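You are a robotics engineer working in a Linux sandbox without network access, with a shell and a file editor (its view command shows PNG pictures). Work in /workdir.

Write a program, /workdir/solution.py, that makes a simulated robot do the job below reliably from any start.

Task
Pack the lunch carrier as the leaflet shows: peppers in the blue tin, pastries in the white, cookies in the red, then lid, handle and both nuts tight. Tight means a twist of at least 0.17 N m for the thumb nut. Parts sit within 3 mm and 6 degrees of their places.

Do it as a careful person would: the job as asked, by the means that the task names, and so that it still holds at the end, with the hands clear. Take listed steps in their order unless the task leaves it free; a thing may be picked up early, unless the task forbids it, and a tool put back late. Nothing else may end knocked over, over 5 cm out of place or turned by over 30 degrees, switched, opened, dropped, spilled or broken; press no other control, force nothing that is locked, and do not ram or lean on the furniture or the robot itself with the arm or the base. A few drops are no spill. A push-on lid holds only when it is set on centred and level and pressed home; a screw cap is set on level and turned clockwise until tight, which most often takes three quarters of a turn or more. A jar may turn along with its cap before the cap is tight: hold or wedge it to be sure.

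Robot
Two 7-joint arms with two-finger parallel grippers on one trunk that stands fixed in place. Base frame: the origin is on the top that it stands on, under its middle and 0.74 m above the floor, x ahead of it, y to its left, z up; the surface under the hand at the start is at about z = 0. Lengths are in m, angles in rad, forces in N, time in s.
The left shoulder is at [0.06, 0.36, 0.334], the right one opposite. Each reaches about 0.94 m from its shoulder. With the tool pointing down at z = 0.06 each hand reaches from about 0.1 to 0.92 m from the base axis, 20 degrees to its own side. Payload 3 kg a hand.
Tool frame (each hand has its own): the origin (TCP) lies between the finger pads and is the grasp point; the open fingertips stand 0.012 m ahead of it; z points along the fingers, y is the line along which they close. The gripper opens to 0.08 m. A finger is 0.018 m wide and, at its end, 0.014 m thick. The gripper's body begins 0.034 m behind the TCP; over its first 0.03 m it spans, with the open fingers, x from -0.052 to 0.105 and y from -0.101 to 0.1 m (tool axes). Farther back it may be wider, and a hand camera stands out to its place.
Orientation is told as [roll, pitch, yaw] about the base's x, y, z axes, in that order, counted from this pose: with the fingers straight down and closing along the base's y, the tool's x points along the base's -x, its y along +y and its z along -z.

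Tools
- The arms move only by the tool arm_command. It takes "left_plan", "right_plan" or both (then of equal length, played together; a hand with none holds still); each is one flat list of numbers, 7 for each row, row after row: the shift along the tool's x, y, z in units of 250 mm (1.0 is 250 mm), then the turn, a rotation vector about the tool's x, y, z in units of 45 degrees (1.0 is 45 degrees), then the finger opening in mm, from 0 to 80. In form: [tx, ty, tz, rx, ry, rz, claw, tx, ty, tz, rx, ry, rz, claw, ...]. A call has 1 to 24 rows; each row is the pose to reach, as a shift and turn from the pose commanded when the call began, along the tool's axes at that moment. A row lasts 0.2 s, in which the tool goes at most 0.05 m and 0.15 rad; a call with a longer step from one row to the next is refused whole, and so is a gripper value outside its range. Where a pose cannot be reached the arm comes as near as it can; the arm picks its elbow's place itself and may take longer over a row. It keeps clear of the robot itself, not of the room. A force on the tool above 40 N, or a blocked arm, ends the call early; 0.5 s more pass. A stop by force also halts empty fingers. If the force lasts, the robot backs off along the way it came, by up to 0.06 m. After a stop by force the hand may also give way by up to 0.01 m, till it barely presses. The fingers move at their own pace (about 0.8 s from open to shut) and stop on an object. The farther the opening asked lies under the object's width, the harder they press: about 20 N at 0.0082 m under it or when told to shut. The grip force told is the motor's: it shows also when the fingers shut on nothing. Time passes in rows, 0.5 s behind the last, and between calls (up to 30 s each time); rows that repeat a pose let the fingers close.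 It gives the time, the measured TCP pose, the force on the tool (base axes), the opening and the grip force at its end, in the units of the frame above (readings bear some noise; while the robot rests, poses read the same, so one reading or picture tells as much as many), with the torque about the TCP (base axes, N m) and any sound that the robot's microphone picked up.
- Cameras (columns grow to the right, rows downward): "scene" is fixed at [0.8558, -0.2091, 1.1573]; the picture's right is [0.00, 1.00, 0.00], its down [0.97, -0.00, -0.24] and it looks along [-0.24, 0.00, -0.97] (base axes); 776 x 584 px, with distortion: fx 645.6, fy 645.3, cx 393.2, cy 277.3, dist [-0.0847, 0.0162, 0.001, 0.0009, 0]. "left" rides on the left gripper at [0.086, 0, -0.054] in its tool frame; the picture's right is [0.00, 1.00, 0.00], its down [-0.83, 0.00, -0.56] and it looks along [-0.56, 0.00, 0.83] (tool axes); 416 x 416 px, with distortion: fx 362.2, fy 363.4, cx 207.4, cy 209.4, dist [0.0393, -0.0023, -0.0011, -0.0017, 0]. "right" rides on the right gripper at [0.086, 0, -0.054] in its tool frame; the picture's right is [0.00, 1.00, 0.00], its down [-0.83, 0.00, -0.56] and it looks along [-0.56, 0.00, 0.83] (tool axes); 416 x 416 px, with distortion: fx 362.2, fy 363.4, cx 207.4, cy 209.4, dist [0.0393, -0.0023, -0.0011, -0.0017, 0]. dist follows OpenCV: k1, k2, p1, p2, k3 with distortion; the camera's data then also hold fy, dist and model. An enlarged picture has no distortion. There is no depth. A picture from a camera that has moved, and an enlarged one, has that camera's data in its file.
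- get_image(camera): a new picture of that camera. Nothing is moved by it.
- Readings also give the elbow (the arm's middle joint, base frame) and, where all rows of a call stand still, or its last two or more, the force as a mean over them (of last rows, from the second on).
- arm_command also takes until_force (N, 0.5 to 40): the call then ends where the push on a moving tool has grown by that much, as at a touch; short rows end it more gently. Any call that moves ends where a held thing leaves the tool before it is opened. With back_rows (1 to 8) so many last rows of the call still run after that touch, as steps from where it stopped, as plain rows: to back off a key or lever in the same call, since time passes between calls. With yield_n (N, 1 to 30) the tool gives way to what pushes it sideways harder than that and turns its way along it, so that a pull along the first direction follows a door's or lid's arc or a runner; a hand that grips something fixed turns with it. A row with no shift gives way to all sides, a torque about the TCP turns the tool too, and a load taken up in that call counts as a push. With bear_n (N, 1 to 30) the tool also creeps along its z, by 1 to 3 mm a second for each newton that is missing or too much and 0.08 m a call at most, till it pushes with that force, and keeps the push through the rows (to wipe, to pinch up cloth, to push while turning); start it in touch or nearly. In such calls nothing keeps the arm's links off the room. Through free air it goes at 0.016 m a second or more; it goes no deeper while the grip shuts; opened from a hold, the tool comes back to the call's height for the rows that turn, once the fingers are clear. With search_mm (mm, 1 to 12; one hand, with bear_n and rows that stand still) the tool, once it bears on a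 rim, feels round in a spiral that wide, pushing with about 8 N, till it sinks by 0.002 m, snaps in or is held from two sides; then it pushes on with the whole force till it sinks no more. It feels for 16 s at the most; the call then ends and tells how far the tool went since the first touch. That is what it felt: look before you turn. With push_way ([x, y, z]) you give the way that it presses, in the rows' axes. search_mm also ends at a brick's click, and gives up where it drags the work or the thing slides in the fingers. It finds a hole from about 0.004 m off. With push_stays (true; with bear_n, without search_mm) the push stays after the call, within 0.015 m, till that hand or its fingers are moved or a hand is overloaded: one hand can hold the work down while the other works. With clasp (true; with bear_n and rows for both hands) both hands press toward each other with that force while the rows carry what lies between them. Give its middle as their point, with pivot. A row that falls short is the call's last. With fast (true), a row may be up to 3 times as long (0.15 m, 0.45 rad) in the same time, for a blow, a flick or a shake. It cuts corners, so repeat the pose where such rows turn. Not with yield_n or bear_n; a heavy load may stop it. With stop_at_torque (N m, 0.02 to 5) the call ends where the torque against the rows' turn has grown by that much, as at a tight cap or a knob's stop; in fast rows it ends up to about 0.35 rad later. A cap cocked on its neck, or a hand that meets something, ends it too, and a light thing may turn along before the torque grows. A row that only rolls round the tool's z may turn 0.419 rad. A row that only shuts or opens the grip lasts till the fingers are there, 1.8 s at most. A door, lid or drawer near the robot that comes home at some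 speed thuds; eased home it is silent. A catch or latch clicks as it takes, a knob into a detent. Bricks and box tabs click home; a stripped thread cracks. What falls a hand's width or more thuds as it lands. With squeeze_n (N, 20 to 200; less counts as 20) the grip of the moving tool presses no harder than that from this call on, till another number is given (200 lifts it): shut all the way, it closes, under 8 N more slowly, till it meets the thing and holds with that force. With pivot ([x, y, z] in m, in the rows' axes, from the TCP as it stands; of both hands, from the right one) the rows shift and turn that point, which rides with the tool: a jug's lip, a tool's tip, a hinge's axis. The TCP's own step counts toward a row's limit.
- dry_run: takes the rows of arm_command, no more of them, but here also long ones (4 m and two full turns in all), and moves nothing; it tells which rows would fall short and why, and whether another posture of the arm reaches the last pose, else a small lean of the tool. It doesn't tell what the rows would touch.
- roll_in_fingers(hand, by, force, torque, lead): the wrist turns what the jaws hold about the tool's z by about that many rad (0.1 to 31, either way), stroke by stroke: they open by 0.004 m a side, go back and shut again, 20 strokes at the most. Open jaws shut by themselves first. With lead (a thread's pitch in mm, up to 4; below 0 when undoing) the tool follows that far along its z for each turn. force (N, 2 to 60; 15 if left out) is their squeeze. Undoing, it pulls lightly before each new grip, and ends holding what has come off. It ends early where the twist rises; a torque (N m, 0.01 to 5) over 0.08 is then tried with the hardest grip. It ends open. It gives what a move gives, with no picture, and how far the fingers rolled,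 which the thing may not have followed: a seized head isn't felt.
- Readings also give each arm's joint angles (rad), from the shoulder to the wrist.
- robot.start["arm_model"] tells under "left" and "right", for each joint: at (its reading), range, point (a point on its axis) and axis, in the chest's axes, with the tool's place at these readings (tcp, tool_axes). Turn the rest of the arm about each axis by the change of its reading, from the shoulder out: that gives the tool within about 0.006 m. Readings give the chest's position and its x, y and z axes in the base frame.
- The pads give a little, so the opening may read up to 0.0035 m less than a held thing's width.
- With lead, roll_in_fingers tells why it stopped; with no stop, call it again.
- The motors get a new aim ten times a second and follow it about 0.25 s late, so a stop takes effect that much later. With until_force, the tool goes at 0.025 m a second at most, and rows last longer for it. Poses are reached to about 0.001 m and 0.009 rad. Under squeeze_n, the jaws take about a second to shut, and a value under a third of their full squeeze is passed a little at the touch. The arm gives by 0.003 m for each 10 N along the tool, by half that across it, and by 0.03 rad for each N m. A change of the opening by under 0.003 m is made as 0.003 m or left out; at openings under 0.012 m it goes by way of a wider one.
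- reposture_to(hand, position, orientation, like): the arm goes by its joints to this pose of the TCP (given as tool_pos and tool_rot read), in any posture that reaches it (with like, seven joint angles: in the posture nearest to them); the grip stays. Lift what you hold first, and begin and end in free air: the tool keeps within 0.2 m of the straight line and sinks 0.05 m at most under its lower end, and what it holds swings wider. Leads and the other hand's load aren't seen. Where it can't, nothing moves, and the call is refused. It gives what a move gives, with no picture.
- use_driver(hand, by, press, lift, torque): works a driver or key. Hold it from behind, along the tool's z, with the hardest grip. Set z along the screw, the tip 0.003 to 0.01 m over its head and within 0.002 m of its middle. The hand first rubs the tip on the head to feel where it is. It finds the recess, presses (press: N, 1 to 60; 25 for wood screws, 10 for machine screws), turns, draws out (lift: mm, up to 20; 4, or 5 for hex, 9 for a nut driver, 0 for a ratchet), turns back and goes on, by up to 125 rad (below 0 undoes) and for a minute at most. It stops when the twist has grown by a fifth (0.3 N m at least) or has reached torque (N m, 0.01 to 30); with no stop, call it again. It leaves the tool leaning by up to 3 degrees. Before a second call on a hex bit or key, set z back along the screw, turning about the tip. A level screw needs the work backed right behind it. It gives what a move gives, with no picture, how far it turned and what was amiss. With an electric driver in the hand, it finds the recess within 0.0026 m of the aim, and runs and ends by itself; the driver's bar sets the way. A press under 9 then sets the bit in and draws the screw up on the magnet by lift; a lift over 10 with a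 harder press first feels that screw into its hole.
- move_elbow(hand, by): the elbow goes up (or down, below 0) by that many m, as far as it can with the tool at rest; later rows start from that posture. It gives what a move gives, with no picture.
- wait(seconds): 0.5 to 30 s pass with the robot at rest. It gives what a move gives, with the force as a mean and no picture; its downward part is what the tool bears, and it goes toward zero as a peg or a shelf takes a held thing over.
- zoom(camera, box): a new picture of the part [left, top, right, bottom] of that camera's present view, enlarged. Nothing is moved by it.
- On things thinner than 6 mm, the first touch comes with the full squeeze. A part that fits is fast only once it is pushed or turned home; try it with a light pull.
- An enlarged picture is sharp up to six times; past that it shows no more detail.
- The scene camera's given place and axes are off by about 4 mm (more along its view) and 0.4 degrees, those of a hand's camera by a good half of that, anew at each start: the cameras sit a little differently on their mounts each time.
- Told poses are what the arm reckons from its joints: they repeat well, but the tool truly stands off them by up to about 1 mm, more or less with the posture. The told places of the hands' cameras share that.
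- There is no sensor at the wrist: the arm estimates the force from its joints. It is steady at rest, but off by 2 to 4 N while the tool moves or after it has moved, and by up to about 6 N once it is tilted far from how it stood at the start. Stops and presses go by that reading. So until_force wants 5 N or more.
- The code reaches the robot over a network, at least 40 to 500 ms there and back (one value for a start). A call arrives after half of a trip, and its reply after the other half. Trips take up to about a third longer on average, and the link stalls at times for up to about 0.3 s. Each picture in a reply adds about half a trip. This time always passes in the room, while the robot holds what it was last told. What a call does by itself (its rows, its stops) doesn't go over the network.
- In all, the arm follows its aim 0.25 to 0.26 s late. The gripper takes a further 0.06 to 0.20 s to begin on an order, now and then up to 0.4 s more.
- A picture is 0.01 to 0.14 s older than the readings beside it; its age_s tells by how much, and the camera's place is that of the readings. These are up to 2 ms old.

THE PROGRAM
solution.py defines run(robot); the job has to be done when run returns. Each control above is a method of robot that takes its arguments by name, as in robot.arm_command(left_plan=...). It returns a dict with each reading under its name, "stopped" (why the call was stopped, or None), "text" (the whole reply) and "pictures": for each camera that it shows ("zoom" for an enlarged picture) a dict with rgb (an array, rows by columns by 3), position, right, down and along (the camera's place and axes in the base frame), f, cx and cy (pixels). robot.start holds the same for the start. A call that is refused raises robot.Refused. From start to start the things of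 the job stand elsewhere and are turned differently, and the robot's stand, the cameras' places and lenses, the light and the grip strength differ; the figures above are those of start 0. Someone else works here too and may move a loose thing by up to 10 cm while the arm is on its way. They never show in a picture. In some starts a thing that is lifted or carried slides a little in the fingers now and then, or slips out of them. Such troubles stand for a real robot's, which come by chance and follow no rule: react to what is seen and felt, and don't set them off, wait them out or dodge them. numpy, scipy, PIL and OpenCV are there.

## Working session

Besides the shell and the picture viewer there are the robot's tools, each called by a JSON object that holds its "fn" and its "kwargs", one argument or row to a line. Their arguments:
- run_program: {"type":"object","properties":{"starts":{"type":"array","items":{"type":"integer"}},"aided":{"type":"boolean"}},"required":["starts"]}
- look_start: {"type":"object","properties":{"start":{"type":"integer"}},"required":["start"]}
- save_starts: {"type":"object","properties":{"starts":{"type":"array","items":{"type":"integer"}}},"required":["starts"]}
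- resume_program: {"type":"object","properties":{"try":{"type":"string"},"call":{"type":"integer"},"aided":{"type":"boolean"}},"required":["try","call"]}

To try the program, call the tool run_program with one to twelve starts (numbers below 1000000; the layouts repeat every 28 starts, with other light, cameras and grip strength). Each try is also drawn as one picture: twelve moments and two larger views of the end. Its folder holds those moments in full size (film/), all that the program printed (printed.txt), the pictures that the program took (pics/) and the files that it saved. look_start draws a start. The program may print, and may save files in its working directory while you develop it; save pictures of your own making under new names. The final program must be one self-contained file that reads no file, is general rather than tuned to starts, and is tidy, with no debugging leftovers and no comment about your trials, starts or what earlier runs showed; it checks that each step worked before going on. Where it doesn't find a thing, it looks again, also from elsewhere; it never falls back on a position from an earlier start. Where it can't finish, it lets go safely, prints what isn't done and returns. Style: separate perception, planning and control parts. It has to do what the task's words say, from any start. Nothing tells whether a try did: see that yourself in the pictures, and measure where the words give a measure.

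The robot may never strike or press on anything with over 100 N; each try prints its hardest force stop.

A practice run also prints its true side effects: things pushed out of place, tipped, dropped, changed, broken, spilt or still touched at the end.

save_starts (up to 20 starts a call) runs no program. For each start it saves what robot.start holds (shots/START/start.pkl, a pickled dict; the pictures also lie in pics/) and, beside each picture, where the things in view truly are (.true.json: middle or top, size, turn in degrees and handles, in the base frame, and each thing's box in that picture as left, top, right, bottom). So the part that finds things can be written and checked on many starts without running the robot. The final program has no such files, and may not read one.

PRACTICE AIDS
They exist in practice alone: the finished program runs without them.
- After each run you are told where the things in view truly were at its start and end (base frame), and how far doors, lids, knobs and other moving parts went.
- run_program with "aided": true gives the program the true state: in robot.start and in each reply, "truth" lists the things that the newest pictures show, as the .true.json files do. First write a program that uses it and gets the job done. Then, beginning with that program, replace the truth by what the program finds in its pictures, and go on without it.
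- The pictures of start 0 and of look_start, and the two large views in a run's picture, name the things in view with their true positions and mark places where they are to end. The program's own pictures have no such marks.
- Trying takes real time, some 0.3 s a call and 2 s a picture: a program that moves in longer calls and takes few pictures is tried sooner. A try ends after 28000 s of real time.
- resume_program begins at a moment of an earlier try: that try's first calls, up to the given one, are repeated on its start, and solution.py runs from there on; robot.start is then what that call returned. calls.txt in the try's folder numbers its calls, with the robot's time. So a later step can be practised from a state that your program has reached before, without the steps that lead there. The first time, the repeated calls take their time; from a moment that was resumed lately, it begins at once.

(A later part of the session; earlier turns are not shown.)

```bash
cd /workdir; cat src/d_plan.py
```

```text
# ======================================================================================================
# Planning: routes and viewpoints
# ======================================================================================================

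ROW_SHIFT, ROW_TURN, ROW_ROLL = 0.045, 0.135, 0.4  # the most that a row may do
HEADROOM = 15 * MM
SECOND_CHOICE = 8.0  # the charge, comparable to seconds, for using the arm that is less well placed
HIDDEN = 12.0  # that for a viewpoint with something in its line of sight


def attitude(heading, lean=0.0):
    """Tool axes for a hand whose camera faces along the heading; a positive lean swings the camera up."""
    return turn(Z, heading) @ turn(Y, lean) @ DOWN


def heading_of(tool):
    return Pose(R=tool.R @ DOWN).yaw


def eye_pose(target, distance, heading, slant):
    """The tool pose from which the camera looks at the target, by `slant` off the vertical."""
    axes = attitude(heading, CAMERA_TILT - slant)
    return Pose(target - distance * axes @ CAMERA.R[:, 2] - axes @ CAMERA_AT, axes)


def duration(start, goal):
    """About how many seconds an arm takes from one posture to another."""
    return 0.2 * max(np.linalg.norm(goal.tool.p - start.tool.p) / ROW_SHIFT, abs(goal.joints[6] - start.joints[6]) / ROW_TURN)


def straight(start, *goals, pace=1.0):
    """Rows along straight lines through the goals."""
    route = []
    for goal in goals:
        distance, angle = start.gap(goal)
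        count = int(max(distance / ROW_SHIFT, angle / ROW_TURN) / pace) + 1
        route += [start.toward(goal, (k + 1) / count) for k in range(count)]
        start = goal
    return route


def sweep(start, goal, swing, count):
    """Poses from the start to the goal, with the heading swung by the given angle on the way."""
    unswung = goal.turned(turn(Z, -swing))
    return [start.toward(unswung, share).turned(turn(Z, swing * share)) for share in np.linspace(0, 1, count + 1)]


def transit(arm, goal, terrain):
    """Rows that take an arm from its last aim to the goal: over the terrain and no higher, and within easy reach."""
    start, swing = arm.aim, arm.swing(goal)
    distance, angle = start.gap(goal.turned(turn(Z, -swing)))
    poses = sweep(start, goal, swing, int(max(distance / 0.02, (angle + abs(swing)) / 0.12)) + 1)
    poses[1:-1] = [arm.posture(pose).eased for pose in poses[1:-1]]
    needed = np.array([pose.p[2] + max(0, HEADROOM - terrain.gap(arm.hull(pose))) for pose in poses])
    needed = np.maximum(needed, np.maximum(np.r_[needed[1:], 0], np.r_[0, needed[:-1]]) - 5 * MM)
    apart = np.abs(np.arange(len(poses))[:, None] - np.arange(len(poses)))
    needed = (needed - apart * 0.025).max(1)
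    heights = np.minimum(np.maximum.accumulate(needed), np.maximum.accumulate(needed[::-1])[::-1])
    raised = [Pose((*pose.p[:2], height), pose.R) for pose, height in zip(poses, heights)]
    raised[1:-1] = [arm.posture(pose).eased for pose in raised[1:-1]]
    route, fine = [start], straight(start, *raised, goal, pace=0.2)
    for pose, following in zip(fine, fine[1:]):
        distance, angle = route[-1].gap(following)
        if distance > ROW_SHIFT or angle > ROW_TURN:
            route.append(pose)
    return route[1:] + [goal]


def viewpoints(arms, bodies, target, distance, slant, headings, offsets=(0,)):
    """Poses that look at a target from some offsets of one of the headings (in degrees), and the arm to take them.

    The easiest series is chosen, and begins at its nearer end. The first arm is preferred.
    """
    terrain, options = Terrain(bodies, 15 * MM), []
    for arm, heading in itertools.product(arms, headings):
        postures = [arm.posture(eye_pose(target, distance, (heading + offset) * DEG, slant * DEG)) for offset in offsets]
        cost = SECOND_CHOICE * arms.index(arm)
        for posture in postures:
            sight = np.linspace(target, posture.tool(CAMERA_AT), 20)[6:]
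            cost += posture.strain + terrain.cost(arm.hull(posture.tool)) + HIDDEN * (terrain.gap(sight) < -20 * MM)
        for series in (postures, postures[::-1]):
            way = sum(map(duration, [arm.posture(arm.tool)] + series, series))
            options.append((cost + way, arm, [posture.tool for posture in series]))
    return min(options, key=lambda option: option[0])[1:]


# ======================================================================================================
# Planning: the places on the carrier, and grips
# ======================================================================================================

SEATS = {'blue tin': 4.3, 'white tin': 54.2, 'red tin': 92.2, 'lid': 122.0, 'handle': 148.0, 'nut': 151.8}
THREAD_START, PITCH = 158.0, 1.0
QUADRANTS = [(22.7, 22.7), (-22.7, -22.7), (-22.7, 22.7), (22.7, -22.7)]
FILLINGS = {  # each tin's food, and the places in it
    'blue tin': ('pepper', QUADRANTS),
    'white tin': ('pastry', [(27.7, 0), (-27.7, 0)]),
    'red tin': ('cookie', QUADRANTS),
}
HEADINGS = np.arange(0, 360, 15) * DEG
FOOD_YAWS = np.array([0, -10, 10, -20, 20, -30, 30]) * DEG
FOOD_DROP = 24 * MM  # the most that food may fall into its place, where the fingers can't follow it down
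NUT_YAWS = np.array([0, 180, -25, 25, 155, 205]) * DEG
STROKE = 110 * DEG  # how far the fingers can turn a nut beside the handle


@dataclass(eq=False)
class Place:
    """Where a part belongs, in millimetres over the frame or over the topmost tin, and its possible yaws there."""
    kind: str
    spot: tuple
    yaws: tuple
    on_tin: bool = False

    @property
    def drop(self):
        return FOOD_DROP if self.kind in FOODS else 0.0

    def base(self, table):
        return table.top if self.on_tin else table.frame

    def poses(self, table):
        return [self.base(table).pose @ Pose(np.array(self.spot) * MM, turn(Z, yaw)) for yaw in self.yaws]

    def height(self, table):
        return self.poses(table)[0].p[2]

    def entry(self, table):
        """The height of the part's base at which it meets the rods, or the lid its tin."""
        if self.kind == 'lid':
            return self.height(table) + TIN_FOOT * MM
        return (ROD_TOP - TIN_HEIGHT.get(self.kind, LUG_BOTTOM) + LUG_BOTTOM) * MM

    def taken(self, table):
        return any(body.kind == self.kind and self.error(table, body)[0] < 15 * MM for body in table.carrier)

    def nearest(self, table, pose):
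        return min(self.poses(table), key=lambda target: target.gap(pose)[1])

    def error(self, table, body):
        """How far a body is from this place, and by what angle."""
        target = self.nearest(table, body.pose)
        angle = body.pose.tilt if body.shape.round else target.gap(body.pose)[1]
        return np.linalg.norm(target(body.shape.centre) - body.centre), angle


def leaflet_order():
    """All places, in the order in which the leaflet fills them, and grouped by the kind of part.

    A food's x points to the middle of its tin. A nut's place is where it stops on its rod before it is turned.
    """
    both_ways, groups = (0, np.pi), []
    for tin, (food, spots) in FILLINGS.items():
        groups.append([Place(tin, (0, 0, SEATS[tin]), both_ways)])
        groups.append([Place(food, (x, y, TIN_FLOOR), bearing((-x, -y)) + FOOD_YAWS, on_tin=True) for x, y in spots])
    groups.append([Place('lid', (0, 0, SEATS['lid'] - SEATS['red tin']), HEADINGS, on_tin=True)])
    groups.append([Place('handle', (0, 0, SEATS['handle']), both_ways)])
    return groups + [[Place('nut', (side * ROD_X, 0, THREAD_START), NUT_YAWS) for side in SIDES]]


@dataclass
class Hold:
    """How a part is held, in millimetres and degrees."""
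    width: float
    height: float  # of the TCP over the part's base
    squeeze: float = np.inf  # how much less than the width to ask of the fingers; food is soft or brittle
    inset: float = 0.0  # of the TCP toward the tin's middle, so that the fingertips clear its wall
    lean: float = 0.0  # of the hand toward the tin's middle, so that it clears the rods


HOLDS = {
    'pepper': Hold(39, 33, 4, 6.2, 13), 'pastry': Hold(50, 21, 3, 7, 6), 'cookie': Hold(40, 16.5, 4, 6, 6),
    'nut': Hold(24.6, 15.5), 'lid': Hold(25.4, 28.5), 'handle': Hold(15.5, 36.2),
    **{name: Hold(8, height - 5) for name, height in TIN_HEIGHT.items()},
}


@dataclass
class Grip:
    """The tool's pose in a part's frame, the part's width there, and how much less this grip is liked."""
    pose: Pose
    width: float
    cost: float = 0.0
    play: float = 13 * MM

    @property
    def wide(self):
        """The opening on the way to the part."""
        return min(self.width + self.play, 80 * MM)

    @property
    def slack(self):
        """The opening that just lets go of the part."""
        return self.width + 2.7 * MM


def usual_grips(kind):
    """The grips by which a part is put into the carrier; for round parts, those at one heading."""
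    hold = HOLDS[kind]
    point, width = Z * hold.height * MM, hold.width * MM
    if kind in TIN_HEIGHT:
        wall = (TIN_INSIDE + TIN_OUTSIDE) / 2 * MM * Y
        return [Grip(Pose(point + side * wall + Z * abs(lean) / 16 * MM, attitude(heading, lean * DEG)), width, abs(lean) / 3)
                for lean in (0, -16, 16, -30, 30) for side in SIDES for heading in (0, np.pi)]
    if kind == 'handle':
        return [Grip(Pose(point, turn(X, roll * DEG) @ attitude(heading)), width, abs(roll) / 8)
                for roll in (0, -12, 12, -24, 24) for heading in (0, np.pi)]
    if kind in FOODS:
        point, lean = point + X * hold.inset * MM, hold.lean * DEG
        return [Grip(Pose(point, attitude(heading, sign * lean)), width, flipped + cramped, play * MM)
                for heading, sign, flipped in ((0, 1, 0), (np.pi, -1, 2)) for play, cramped in ((13, 0), (4, 9))]
    return [Grip(Pose(point, DOWN), width)]


def righting_grips(body, offsets=((0, 0), (3, 3), (6, 7))):
    """Grips that close along the level axis about which a fallen part must turn to stand.

    The offsets move the grip toward the part's top and away from the table.
    """
    height, width = (24, 72) if body.kind == 'handle' else (HOLDS[body.kind].height * 0.73, HOLDS[body.kind].width)
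    up = body.pose.R.T @ Z
    away = turn(Z, np.sign(up[1]) * np.pi / 2 if body.kind == 'handle' else bearing(up))
    leans = np.arange(0, body.pose.tilt + 2 * DEG, 4 * DEG)
    return [Grip(Pose(away @ (raised, 0, height + along) * MM, away @ turn(Y, lean) @ turn(Z, flip) @ DOWN),
                 width * MM, raised / 4)
            for lean, flip, (along, raised) in itertools.product(leans, (0, np.pi), offsets)]


def end_grips(body):
    """Grips that close on the two ends of a round part that has fallen over."""
    away = turn(Z, bearing(body.pose.R.T @ Z))
    point, length = body.shape.centre + away @ X * 3.5 * MM, 2 * body.shape.centre[2]
    return [Grip(Pose(point, away @ turn(Y, np.pi / 2) @ attitude(side * np.pi / 2)), length, 4.0) for side in SIDES]


def cramped_grips(body):
    """Slanted, shallow and narrow variants of the plain grips, good enough to move a part out of a tight corner."""
    if body.fallen:
        plain = sorted(righting_grips(body, [(2, 3.5)]), key=lambda grip: (body.pose.R @ grip.pose.R)[2, 2])[:2]
        plain += end_grips(body) if body.shape.round else []
    elif body.kind in TIN_HEIGHT:
        plain = [Grip(Pose(R=turn(Z, angle * DEG)) @ grip.pose, grip.width, abs(angle) / 30)
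                 for grip in usual_grips(body.kind)[:4] for angle in (0, -45, 45)]
    else:
        hold = HOLDS[body.kind]
        plain = [Grip(Pose(Z * hold.height * MM, attitude(heading)), hold.width * MM)
                 for heading in (0, np.pi)[:1 if body.shape.round else 2]]
    variants = itertools.product(plain, (0, -16, 16, -32, 32), (0, -4, 4), (0, 3, 5.8), (13, 5))
    return [Grip(grip.pose @ Pose(np.array([aside, 0, -back]) * MM, turn(Y, lean * DEG)), grip.width,
                 grip.cost + abs(lean) / 16 + abs(aside) / 4 + back + (13 - play) / 4, play * MM)
            for grip, lean, aside, back, play in variants]


class Room:
    """Judges how much room the hand has among some bodies when it comes straight down."""
    MARGINS, COSTS, CLEARANCE = (7 * MM, 4 * MM, 2 * MM), (0.0, 1.5, 5.0), 1.2 * MM

    def __init__(self, bodies):
        self.terrains = [Terrain(bodies, margin) for margin in self.MARGINS]
        self.rough = Terrain(bodies, 12 * MM)

    def cost(self, points):
        """Nothing for ample room, more for less, and infinity where the points don't fit."""
        fits = (cost for cost, terrain in zip(self.COSTS, self.terrains) if terrain.gap(points) > self.CLEARANCE)
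        return next(fits, np.inf)

    def effort(self, arm, posture, swings=()):
        """The charge for the arm's links and joints as it comes down to a posture, and swings the hand there."""
        passed = [posture.tool.raised(0.09), *(posture.tool.spun(swing) for swing in swings)]
        return self.rough.cost(posture.skin) + max(posture.strain, *(arm.posture(tool).strain for tool in passed))

    def rise(self, points):
        """How far the points must rise to fit."""
        return max(0.0, self.CLEARANCE - self.terrains[-1].gap(points))


@dataclass
class Transfer:
    """One way to move a part: with which arm and grip, from where, and to where."""
    arm: object
    grip: Grip
    origin: Pose
    target: Pose

    @property
    def pick(self):
        return self.origin @ self.grip.pose

    @property
    def release(self):
        return self.target @ self.grip.pose


def transfers(arms, body, grips, targets, others, tried=(), drop=0.0, swings=()):
    """The ways to bring a body to a target, or to at most `drop` over it, that leave room for the hand. Best first.

    At the target, the hand must be able to turn by the swings, and should not hide the part from the other hand's camera.
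    Ways like those that have been tried are liked less.
    """
    room, own = Room(others), Room([body])
    origins = [body.pose.spun(angle) for angle in HEADINGS] if body.shape.round and not body.fallen else [body.pose]

    def worn(arm, tool):
        return 4.0 * sum(way.arm is arm and all(np.less(tool.gap(pose), (15 * MM, 25 * DEG)))
                         for way in tried for pose in (way.pick, way.release))

    def picks(arm, grip):
        now = arm.posture(arm.tool)
        for origin in origins:
            tool = origin @ grip.pose
            hand = tool(hand_skin(grip.wide))
            cost = SECOND_CHOICE * arms.index(arm) + grip.cost + room.cost(hand) + own.cost(hand)
            if cost < np.inf:
                posture = arm.posture(tool)
                yield cost + worn(arm, tool) + room.effort(arm, posture) + duration(now, posture), origin, posture

    def releases(arm, grip):
        for number, target in enumerate(targets):
            tool = target @ grip.pose
            hand = tool(hand_skin(grip.slack if drop else grip.wide))
            rise = room.rise(hand)
            if rise <= drop:
                posture = arm.posture(tool.raised(rise))
                cost = room.cost(hand + Z * (rise + 1e-4)) + rise / (4 * MM) + (0.4 * number if drop else 0)
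                hiding = max(0.0, arm.sign * (target.p - tool.p)[1] - 20 * MM) / (4 * MM)
                yield cost + hiding + worn(arm, tool) + room.effort(arm, posture, swings), target, posture

    def possible(options):
        return [option for option in options if option[0] < np.inf]

    starts = [(arm, grip, possible(picks(arm, grip))) for arm in arms for grip in grips]
    starts = sorted((start for start in starts if start[2]), key=lambda start: min(option[0] for option in start[2]))
    whole = ((arm, grip, firsts, possible(releases(arm, grip))) for arm, grip, firsts in starts)
    ways = [(first + second + duration(start, end), Transfer(arm, grip, origin, target))
            for arm, grip, firsts, seconds in itertools.islice((entry for entry in whole if entry[3]), 24)
            for (first, origin, start), (second, target, end) in itertools.product(firsts, seconds)]
    return [way for _, way in sorted(ways, key=lambda entry: entry[0])]


def handiest(arms, body, poses, others):
    """Of some poses in which a fallen part might be laid down, those from which it can best be stood up."""
    room = Room(others)
    grips = [grip for grip in righting_grips(body)
             if (poses[0] @ grip.pose)(hand_skin(grip.wide))[:, 2].min() > (MAT_TOP + 2) * MM]
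    grips = sorted(grips, key=lambda grip: grip.pose.R[2, 2])[:10]

    def cost(arm, pose, grip):
        tool = pose @ grip.pose
        hand = grip.cost + room.cost(tool(hand_skin(grip.wide)))
        return hand + room.effort(arm, arm.posture(tool)) if hand < np.inf else hand

    costs = np.array([min(cost(arm, pose, grip) for arm in arms for grip in grips) for pose in poses])
    return [pose for pose, cost in zip(poses, costs) if cost < costs.min() + 3]


def release_pose(arm, target, carrier):
    """The tool pose at which to let go of food: as deep as the opened fingers fit, if need be a little off the wall."""
    terrain, options = Terrain(carrier, 1.5 * MM), []
    for inward in (0, 0.6 * MM, 1.2 * MM):
        tool = arm.bringing(target @ Pose(X * inward))
        rise = max(0, -terrain.gap(tool(hand_skin(arm.transfer.grip.slack)))) + Room.CLEARANCE
        options.append((rise + 12 * inward, tool.raised(rise)))
    return min(options, key=lambda option: option[0])[1]


def free_poses(table, body, useful=None):
    """Poses in which a part may be put down on a mat, upright or fallen as it is now, with nothing near it.

    The spots are preferred that pass a test of being useful, are roomy, far from tall things, and near the part.
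    """
    radius = body.shape.radius + 5 * MM
    spots = np.vstack([mat.pose(corners(*(np.linspace(-reach, reach, 7) for reach in
                                          (mat.shape.solids[0].points.max(0)[:2] - radius) / MM), (MAT_TOP,)))
                       for mat in table.mats])
    skins = np.vstack([other.skin[::5] for other in table.bodies(but=body) if other not in table.mats])
    room, off_tall, off_body = (np.linalg.norm(spots[:, None, :2] - points[:, :2], axis=2).min(1)
                                for points in (skins, skins[skins[:, 2] > 0.1], body.centre[None]))
    merit = np.minimum(room, radius + 60 * MM) + 0.3 * np.minimum(off_tall, 0.18) - 0.12 * np.abs(off_body - 0.1)
    spots = [spots[k] for k in np.argsort(-merit) if room[k] > radius + 15 * MM]
    spots = useful and list(itertools.islice(filter(useful, spots), 6)) or spots[:6]
    return [at_rest(body.at(Pose(spot, turn(Z, yaw) @ body.pose.R)), table.mats).pose
            for spot in spots for yaw in HEADINGS[::2]]


def return_pose(arm, table):
    """Where to put an arm's load down again: where it came from, unless a free spot is much easier for the hand."""
    room, part = Room(table.bodies()), arm.load.at(arm.transfer.origin)

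    def cost(target):
        tool = arm.bringing(target)
        hand = room.cost(tool(hand_skin(arm.transfer.grip.wide)) + Z * 2 * MM)
        return hand + room.effort(arm, arm.posture(tool)) + (0 if target is part.pose else SECOND_CHOICE)

    return min(([] if table.lodges(part) else [part.pose]) + free_poses(table, part), key=cost)
```

```bash
cd /workdir; cat src/e_control.py
```

```text
# ======================================================================================================
# Control: routes to arm commands
# ======================================================================================================

ROWS_PER_CALL = 24
TOUCH, PUSH = 7.0, 12.0  # newtons
TIGHT = 0.17  # newton metres
NUT_SQUEEZE = 23  # newtons: the pads then slip on a nut that is tight, before the carrier turns along
TWIST_STEP = 5 * DEG
NUT_FLATS = 22.7 * MM  # the width of a nut across its flats
OFF_NUT = (HOLDS['nut'].width + 6) * MM  # the opening at which the fingers pass round a nut
PARKING = {'left': (0.48, 0.5, 0.36), 'right': (0.43, -0.65, 0.36)}  # beside the work, in free air
HOVER = (ROD_TOP + 14) * MM  # the height of a part's base over the carrier, before it goes down


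class Mishap(Exception):
    """A step did not go as planned."""


class Breakage(Mishap):
    """A part is beyond repair, so that trying again is of no use."""


class Arm:
    """One arm: its latest readings, its camera and what it carries."""

    def __init__(self, robot, side):
        self.robot, self.side = robot, side
        self.sign = 1 if side == 'left' else -1
        self.shoulder = np.array(robot.start['chest position']) + robot.start['arm_model'][side]['point'][0]
        self.lens = robot.start['pictures'][side]
        self.parking = Pose(PARKING[side], DOWN)
        self.mount = None  # the correction of the camera's told place, once it is calibrated
        self.other = None
        self.load = None  # the carried body, with its pose in the tool frame
        self.transfer = None  # how it was taken
        self.nut_squeeze = NUT_SQUEEZE  # what must be asked for to get that squeeze
        self.squint = 0.0  # how far off the middle of the fingers the camera sees a nut that they hold
        self.read(robot.start)
        self.aim, self.claw = self.tool, self.opening  # what the arm and the fingers were last told

    def read(self, reply):
        angles = Rotation.from_euler('xyz', reply[f'{self.side}_tool_rot'])
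        self.tool = Pose(reply[f'{self.side}_tool_pos'], angles.as_matrix() @ DOWN)
        self.opening = reply[f'{self.side}_gripper_width']
        self.squeeze = reply[f'{self.side}_gripper_force']
        self.torque = np.array(reply[f'{self.side}_ft_torque'])
        self.joints = np.array(reply[f'{self.side}_joint angles'])

    @property
    def carried(self):
        return self.load and self.load.at(self.tool @ self.load.pose)

    @property
    def pinching(self):
        """Whether the fingers have stopped on something."""
        return self.squeeze > 1.5 and self.opening > self.claw + 0.5 * MM

    @property
    def firmness(self):
        """How firmly the load's pose in the fingers is known."""
        return belief((2.5, 0.6, 2.5), (1.5, 2 if self.load.kind in FOODS else 4, 2), self.tool.R)

    def pause(self, seconds):
        self.read(self.robot.wait(seconds=seconds))

    def hold(self, body):
        self.load = body.at(self.tool.inverse() @ body.pose)

    def bringing(self, target):
        """The tool pose that brings the load to a pose. A round load keeps the spin at which it was taken."""
        return target @ self.load.pose.inverse()

    def posture(self, tool):
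        return Posture(self.shoulder, self.sign, tool)

    def hull(self, tool):
        """Points all over the hand and its load, and under the arm's links."""
        points = [tool(hand_skin(max(self.opening, self.claw))), self.posture(tool).skin]
        return np.vstack(points + ([tool(self.load.skin)] if self.load else []))

    def swing(self, goal):
        """By how much the heading must change on the way to the goal, keeping within the wrist's range."""
        sideways = wrap(bearing(goal.p - self.shoulder) - bearing(self.aim.p - self.shoulder))
        rough = self.sign * (self.posture(goal).joints[6] - self.joints[6]) + sideways
        return rough + wrap(heading_of(goal) - heading_of(self.aim) - rough)

    def is_at(self, goal, distance=6 * MM, angle=2 * DEG):
        return all(np.less(self.tool.gap(goal), (distance, angle)))

    def plan(self, route):
        """A route's poses as rows, counted from the last aim. A number in a route sets the fingers."""
        rows, back, pose, claw, spin = [], self.aim.inverse(), self.aim, self.claw, np.zeros(3)
        for item in route:
            pose, claw = (item, claw) if isinstance(item, Pose) else (pose, item)
            step = back @ pose
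            short = turn_vector(step.R)
            spin = min(short, short - 2 * np.pi * unit(short), key=lambda option: np.linalg.norm(option - spin))
            rows.append([*step.p / 0.25, *spin / (45 * DEG), float(np.clip(claw / MM, 0, 80))])
        return rows

    def reaches(self, goal):
        """Whether the arm can get over a pose and then down to it."""
        lead = Pose((*goal.p[:2], max(goal.p[2] + 0.05, 0.21)), goal.R)
        route = [self.posture(pose).eased for pose in sweep(self.tool, lead, self.swing(lead), 10)[1:-1]] + [lead, goal]
        reply = self.robot.dry_run(**{f'{self.side}_plan': np.ravel(self.plan(route)).tolist()})
        return 'fall short' not in reply['text']

    @property
    def wound(self):
        """Whether the upper arm has turned half round, as it may when it passes the vertical."""
        return abs(self.joints[2]) > np.pi / 2

    def raise_elbow(self):
        """The elbow drifts to the side as the hand moves. Bring it back up, where the plans expect it.

        An upper arm that leans back has to be held closer to that, or it winds round on its way forward.
        """
        for _ in range(3):
            aside = abs(np.sin(self.joints[1]) * np.sin(self.joints[2]))
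            if aside > (0.28 if self.joints[1] > 0 else 0.18) and not self.wound:
                self.read(self.robot.move_elbow(hand=self.side, by=0.3))

    def reposture(self, goal):
        """Go by the joints to a pose with the fingers down, in the posture that the plans expect."""
        self.read(self.robot.reposture_to(hand=self.side, position=goal.p.tolist(), orientation=[0, 0, heading_of(goal)],
                                          like=self.posture(goal).joints.tolist()))
        self.aim = self.tool

    def run(self, route, **options):
        """Play a route. Returns why it was stopped, if it was."""
        return play({self: route}, **options)

    def go(self, *goals, pace=1.0, **options):
        """Go straight through some poses. Returns why the move was stopped, if it was."""
        for _ in range(3):
            stopped = self.run(straight(self.aim, *goals, pace=pace), **options)
            if not slipped(stopped):
                return stopped
            goals = goals[-1:]
        raise Mishap('the grip does not hold')

    def rise(self, height, pace=1.0):
        if self.go(self.aim.raised(height), pace=pace):
            raise Mishap('the hand is held down')

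    def clear_off(self):
        """Go straight up until the load is higher than the rods, or the empty hand higher than the whole carrier."""
        missing = (HOVER if self.load else HOVER + 25 * MM) - self.hull(self.tool)[:, 2].min()
        if missing > 2 * MM:
            self.rise(missing)

    def feel(self, *goals, force=TOUCH):
        """Go straight through some poses, slowly. Returns whether a touch of that force ended the move."""
        return bool(self.go(*goals, pace=0.5, until_force=force))

    def grip(self, kind, width):
        """Close on a part. Food is held by the opening alone, which is asked for again where the fingers overshoot."""
        claw = max(0.0, width - HOLDS[kind].squeeze * MM)
        for _ in range(3):
            if not self.run([claw], squeeze_n=20 if kind in FOODS else 200) and self.opening > claw - 1.5 * MM:
                break

    def let_go(self, opening):
        self.run([opening])
        self.load = self.transfer = None

    def leave(self, opening):
        self.let_go(opening)
        self.clear_off()

    def roll(self, angle):
        """Rows that only turn the tool about its own axis; clockwise, seen from above, for a positive angle."""
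        count = int(abs(angle) / ROW_ROLL) + 1
        return [self.aim.spun(angle * (k + 1) / count) for k in range(count)]

    def roll_to(self, pose):
        return self.roll(turn_vector(self.aim.R.T @ pose.R)[2])

    def work_nut(self, route, **options):
        """Play a route that must leave a nut between the fingers."""
        if self.run(route, **options) or not self.pinching or self.opening < NUT_FLATS - MM:
            raise Mishap('the nut is not between the fingers')

    def regrip(self, middle):
        """Let go of a nut, turn back to where a stroke begins, and take hold of it again."""
        rows = self.roll_to(middle.spun(-STROKE / 2))
        self.work_nut([OFF_NUT, *rows, rows[-1], 0.0], squeeze_n=self.nut_squeeze)
        self.nut_squeeze = float(np.clip(self.nut_squeeze + 0.3 * (NUT_SQUEEZE - self.squeeze), 20, NUT_SQUEEZE + 6))

    def stroke(self, middle, legs=(STROKE,)):
        """Take a new hold of a nut and turn it clockwise.

        Returns whether it was felt to slip: its flats and corners then change the opening from one leg to the next.
        """
        self.regrip(middle)
        openings = [self.opening]
        for leg in legs:
            self.work_nut(self.roll(leg))
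            openings.append(self.opening)
        return np.ptp(openings) > 0.2 * MM

    def twist(self, middle):
        """Turn a nut in small steps until it begins to force the fingers off its flats.

        Returns the torque that it bears then, read against open fingers.
        """
        self.regrip(middle)
        narrowest = self.opening
        for _ in range(int(STROKE / TWIST_STEP)):
            self.work_nut([self.aim.spun(TWIST_STEP)])
            narrowest = min(narrowest, self.opening)
            if narrowest + 0.2 * MM < self.opening and narrowest < NUT_FLATS + 0.5 * MM:
                break
        held = self.torque[2]
        self.let_go(OFF_NUT)
        return held - self.torque[2]

    def blinds(self):
        return [(solid, pose, 2 * MM) for solid, pose in hand_pieces(self.tool, self.opening)]

    def look(self, centre=None, radius=None):
        """A picture from the hand's camera; enlarged round a ball, if one is given."""
        if centre is None:
            picture = self.robot.get_image(camera=self.side)['pictures'][self.side]
        else:
            seen = (self.tool @ CAMERA @ (self.mount or Pose())).inverse()(centre)
            depth, edge = max(seen[2], 0.03), min(self.lens['rgb'].shape[:2])
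            half = np.clip(self.lens['f'] * radius / depth * np.linalg.norm(seen) / depth, edge / 12, edge / 2)
            middle = np.clip(seen[:2] / depth * self.lens['f'] + (self.lens['cx'], self.lens['cy']), half, edge - half)
            box = np.r_[middle - half, middle + half].round().astype(int).tolist()
            picture = self.robot.zoom(camera=self.side, box=box)['pictures']['zoom']
        return View(picture, self.mount, self.blinds()[:2 * len(FINGER)] + self.other.blinds())


def slipped(stopped):
    """Whether a call ended because the grip went slack. A light grip does that without losing its load, too."""
    return 'left the tool' in (stopped or '')


def play(routes, **options):
    """Play one call's worth of the routes of one or both arms together. Returns why it was stopped, if it was."""
    plans = {arm: arm.plan(route[:ROWS_PER_CALL]) for arm, route in routes.items()}
    count = max(map(len, plans.values()))
    flat = {f'{arm.side}_plan': np.ravel(rows + rows[-1:] * (count - len(rows))).tolist() for arm, rows in plans.items()}
    reply = next(iter(plans)).robot.arm_command(**flat, **options)
    for arm, rows in plans.items():
        arm.read(reply)
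        arm.other.read(reply)
        last = np.array(rows[-1])
        arm.aim, arm.claw = arm.aim @ Pose(last[:3] * 0.25, turn(last[3:6], 45 * DEG)), last[6] * MM
        on_course = not reply['stopped'] and arm.is_at(arm.aim, 2 * MM, DEG)
        arm.aim = arm.aim.toward(arm.tool, 0.35 if on_course else 1)  # the joints move in steps, so readings scatter
    if 'crash' in reply['text'] and any(arm.load and arm.load.kind in FOODS for arm in plans):
        raise Breakage('the food in the fingers was heard to break')
    return reply['stopped']


# ======================================================================================================
# Control: what the two arms do together, guided by their cameras
# ======================================================================================================

TOURS = (  # what the left and the right camera look at: x, y, the distance, and the slant in degrees
    [((0.48, 0.15, 0.56, 15), (0.46, -0.42, 0.60, 22)), ((0.52, 0.25, 0.45, 0), (0.48, -0.28, 0.52, 0)),
     ((0.52, 0.03, 0.45, 0), (0.50, -0.52, 0.52, 0))],
    [((0.62, 0.00, 0.45, 15), (0.58, -0.60, 0.50, 15)), ((0.60, 0.40, 0.45, 15), (0.55, -0.20, 0.45, 15)),
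     ((0.42, 0.35, 0.50, 0), (0.34, -0.30, 0.50, 0))],
)


class Crew:
    """Both arms, and what they know of the table."""

    def __init__(self, robot):
        self.robot = robot
        self.left, self.right = self.arms = Arm(robot, 'left'), Arm(robot, 'right')
        self.left.other, self.right.other = self.right, self.left
        self.table = Table()
        self.tried = []  # the ways in which the present step has been set about
        self.trail = []  # points along the way of the part that was last lost from the fingers

    def advance(self, goals):
        """Take one or both hands through free air toward their goals, as far as one call goes."""
        terrain = Terrain(self.table.bodies(), 15 * MM)
        stopped = play({arm: transit(arm, goal, terrain) for arm, goal in goals.items()})
        if stopped and not slipped(stopped):
            raise Mishap(f'a move was stopped: {stopped}')
        for arm in goals:
            if stopped and arm.load:
                self.check_load(arm)
            arm.raise_elbow()

    def unwind(self, arm):
        """Turn an upper arm back, in the free air of its parking place. The robot may need several goes to find a way."""
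        for _ in range(3):
            if not arm.is_at(arm.parking, 50 * MM, 20 * DEG):
                self.advance({arm: arm.parking})
        for _ in range(12):
            if arm.wound:
                with contextlib.suppress(self.robot.Refused):
                    arm.reposture(arm.parking)

    def travel(self, goals):
        """Take one or both hands to their goals."""
        for _ in range(6):
            for arm in goals:
                if arm.wound:
                    self.unwind(arm)
            remaining = {arm: goal for arm, goal in goals.items() if not arm.is_at(goal, 3 * MM, DEG)}
            if not remaining:
                return
            self.advance(remaining)
        if not all(arm.is_at(goal, 15 * MM, 4 * DEG) for arm, goal in goals.items()):
            raise Mishap('a hand did not get to its goal')

    def posts(self, arm, headings=(90, 100, 110), offsets=(-30, 30)):
        """Two poses from which a hand can watch the other one work on the carrier, the nearer one first."""
        return viewpoints([arm], self.table.bodies(), self.table.frame.pose.p + Z * ROD_TOP * MM, 0.42, 60,
                          -arm.sign * np.array(headings), offsets)[1]

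    def post_across(self, arm, tool):
        """A pose from which a hand sees what the other one holds: not behind its body, and not in line with its camera."""
        headings = sorted(range(60, 141, 10), key=lambda heading: abs(np.cos(2 * (arm.sign * heading * DEG + heading_of(tool)))))
        return self.posts(arm, headings[:3], (0,))[0]

    def make_way(self, arm, points):
        """Take the other hand out of the way of this one, which is going to work at some points."""
        def clear(pose):
            return all(arm.sign * (point - pose.p)[1] > 0.08 and np.linalg.norm((point - pose.p)[:2]) > 0.24 for point in points)

        if not clear(arm.other.tool):
            self.travel({arm.other: next(filter(clear, self.posts(arm.other)), arm.other.parking)})

    def watch(self, arm, centre, radius, count):
        """Pictures from one or both of an arm's watch posts."""
        views = []
        for post in self.posts(arm)[:count]:
            if not arm.is_at(post, 20 * MM, 4 * DEG):
                self.travel({arm: post})
            views.append(arm.look(centre, radius))
        return views

    def survey(self):
        """Look the table over, from a second set of places too if need be, and find everything anew."""
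        shots = []
        for tour in TOURS:
            for stop in tour:
                self.travel({arm: eye_pose(np.array([x, y, 0]), distance, 0, slant * DEG)
                             for arm, (x, y, distance, slant) in zip(self.arms, stop)})
                shots += [(arm, arm.look()) for arm in self.arms]
            views = [view for _, view in shots]
            furnished = self.table.locate_fixtures(views)
            if self.table.locate_carrier(views):
                for arm, view in shots:
                    view.mount = arm.mount or self.calibrate(arm)
                if self.table.locate_parts(views) and furnished:
                    return
        if not self.table.carrier:
            raise Mishap('the frame is not to be seen')

    def calibrate(self, arm):
        """Find how a camera sits on its mount, by looking at the frame from three sides."""
        frame, views = self.table.frame, []
        self.make_way(arm, [frame.centre + 0.2 * side * Y for side in SIDES])
        ahead = bearing(frame.centre - arm.shoulder) / DEG
        for pose in viewpoints([arm], self.table.bodies(), frame.centre, 0.27, 34, ahead + np.arange(-40, 41, 20), (80, 0, -80))[1]:
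            self.travel({arm: pose})
            views.append(arm.look(frame.centre, 0.115))
        fit_well([frame], views, [RESTING], 6 * MM, calibrate=True)
        if frame.quality < PRESENT:
            raise Mishap('the frame is not where it was seen')
        arm.mount = views[0].mount
        return arm.mount

    def look_round(self, centre, distance):
        """Two pictures of a spot from above, taken from two sides."""
        arms = sorted(self.arms, key=lambda arm: np.linalg.norm(centre - arm.shoulder))
        arm, poses = viewpoints(arms, self.table.bodies(), centre, distance, 35, range(0, 360, 10), (-40, 40))
        self.make_way(arm, [pose.p for pose in poses])
        views = []
        for pose in poses:
            self.travel({arm: pose})
            views.append(arm.look())
        return views

    def look_in(self, arm, place, tin):
        """Two pictures of a place in a tin: from where the hand is, and from about a quarter turn further round."""
        views = [arm.look(tin.centre, 0.085)]
        distance, headings = (HOVER + 0.1 - place[2]) / np.cos(22 * DEG), heading_of(arm.tool) / DEG + np.array([-75, 75])
        self.travel({arm: viewpoints([arm], self.table.bodies(), place, distance, 22, headings)[1][0]})
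        return views + [arm.look(tin.centre, 0.085)]

    def inspect(self, body):
        """Look at a loose part, or round where it lay, and note how it lies now."""
        found = self.table.locate_part(self.look_round(body.centre, 0.24 + body.shape.radius), body.kind, body.centre, but=body)
        if not found:
            self.table.loose.remove(body)
            self.table.phantoms.append(body)
            raise Mishap(f'the {body.kind} is not where it was seen')
        body.pose, body.quality = found.pose, found.quality

    def choose(self, body, grips, targets, **options):
        """The best way to bring a body to one of the targets that an arm can really go, if there is any."""
        favourite = self.right if body.kind in (*TIN_HEIGHT, 'lid') else self.left
        verdicts = {}

        def within_reach(way, pose):
            key = (way.arm, *pose.p.round(4), *pose.R.round(3).ravel())
            if key not in verdicts and len(verdicts) < 40:
                self.make_way(way.arm, [way.pick.p, way.target.p])
                verdicts[key] = way.arm.reaches(pose)
            return verdicts.get(key)

        ways = transfers((favourite, favourite.other), body, grips, targets, self.table.bodies(but=body), self.tried, **options)
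        return next((way for way in ways if within_reach(way, way.release) and within_reach(way, way.pick)), None)

    def pick(self, body, way):
        """Take a part up. Returns False, with its pose corrected, if it doesn't lie as was thought."""
        arm, grip = way.arm, way.grip
        lead = (70 if body.kind in TIN_HEIGHT else 45) * MM
        self.make_way(arm, [way.pick.p])
        arm.claw = grip.wide
        self.travel({arm: way.pick.raised(lead)})
        others = [other for other in self.table.bodies(but=body) if other not in self.table.fixtures]
        mats = None if self.table.lodges(body) else self.table.mats
        seen = refit(body.at(way.origin), [arm.look()], mats, others, least_paint=SHADED)
        if seen.quality < PRESENT:
            self.tried.append(way)
            self.inspect(body)
            return False
        body.pose, pick = seen.pose, seen.pose @ grip.pose
        if any(np.greater(pick.gap(way.pick), (7 * MM, 10 * DEG))):
            return False
        self.tried.append(way)
        if Terrain(self.table.bodies(but=body), MM).gap(pick(hand_skin(grip.wide))) < 0:
            return False
        if arm.feel(pick.raised(lead - 15 * MM), pick):
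            raise Mishap(f'the fingers met something on their way down to the {body.kind}')
        arm.grip(body.kind, grip.width)
        self.table.loose.remove(body)
        arm.hold(seen.at(seen.pose.shifted(arm.tool.R[:, 1] * ((arm.tool.p - pick.p) @ arm.tool.R[:, 1]))))
        arm.transfer = Transfer(arm, grip, seen.pose, way.target)
        arm.rise(25 * MM, pace=0.4)
        self.check_load(arm)
        return True

    def holds(self, arm):
        """Whether the load is still in the fingers; how it sits there is noted. Food may be held too lightly to be felt."""
        held, view = arm.carried, arm.look()
        fit_well([held], [view], [arm.firmness], 4 * MM)
        seen = shows(held, [view], least_paint=SHADED)
        if seen:
            arm.hold(held)
        if held.kind in FOODS:
            return seen or arm.pinching
        if not arm.pinching:
            arm.pause(1.0)
        return arm.pinching

    def check_load(self, arm):
        """See that the load is still in the fingers. Returns by what angle it has turned in them."""
        before = arm.load
        if not self.holds(arm):
            raise Mishap(f'the {before.kind} is not in the fingers')
        return before.pose.gap(arm.load.pose)[1]

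    def set_down(self, arm, target):
        """Stand the load on the table."""
        self.make_way(arm, [target.p])
        self.travel({arm: arm.bringing(target).raised(25 * MM)})
        arm.feel(arm.bringing(target).raised(MM))
        self.table.loose.append(arm.load.at(target))
        arm.let_go(arm.transfer.grip.wide)
        arm.rise(40 * MM)

    def free_hands(self):
        """Put back what a hand holds, and take both hands up and away from what they were at."""
        for arm in self.arms:
            if arm.load:
                arm.clear_off()
                if self.holds(arm):
                    self.set_down(arm, return_pose(arm, self.table))
                else:
                    self.trail = np.linspace(arm.carried.centre, arm.transfer.origin.p, 3) * (1, 1, 0)
            if arm.load or arm.pinching:
                arm.let_go(arm.opening + 4 * MM)
            arm.clear_off()

    def offset_of(self, arm, nut):
        """How far off the middle of the fingers the hand's camera sees a nut, along the line in which they close."""
        view, seen = arm.look(), nut.at(Pose((*arm.tool.p[:2], nut.pose.p[2])))
        fit_well([seen], [view], [belief((2.5, 2.5, 0.3), 0.01)], 3 * MM, self.table.bodies(but=nut))
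        if seen.quality < PRESENT:
            raise Mishap('the nut is not between the fingers')
        return (seen.pose.p - view.slip - arm.tool.p) @ arm.tool.R[:, 1]

    def centre_on(self, arm, nut, middle):
        """Bring the open fingers back round a nut's axis, lest their strokes drag the carrier about.

        The hand's camera tells best how the nut stands between the fingers, so it looks from both ends of a stroke.
        """
        if arm.pinching:
            arm.squint = self.offset_of(arm, nut)
        for end in (STROKE / 2, -STROKE / 2):
            if arm.run([OFF_NUT, *arm.roll_to(middle.spun(end))]):
                raise Mishap('the fingers met something beside a nut')
            arm.go(arm.aim.shifted(arm.tool.R[:, 1] * (self.offset_of(arm, nut) - arm.squint)))

    def track(self, base, seen, views, scenery):
        """Take note of where a part of the carrier has been seen."""
        if seen.quality < PRESENT or not turned_right(seen, views, scenery):
            raise Mishap('the carrier is not where it was seen')
        self.table.follow(base, seen.pose)

    def gauge(self, arm, views, base):
        """Measure the load and a part of the carrier in the same pictures, so that the cameras' errors cancel."""
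        held, seen = arm.carried, base.at(base.pose)
        scenery = [body for body in self.table.carrier if body is not base]
        fit_well([held, seen], views, [arm.firmness, STANDING], 3.5 * MM, scenery)
        self.track(base, seen, views, [held, *scenery])
        if not shows(held, views, [seen, *scenery], SHADED) or not turned_right(held, views, [seen, *scenery]):
            raise Mishap(f'the {held.kind} is not held as was thought')
        arm.hold(held)
```

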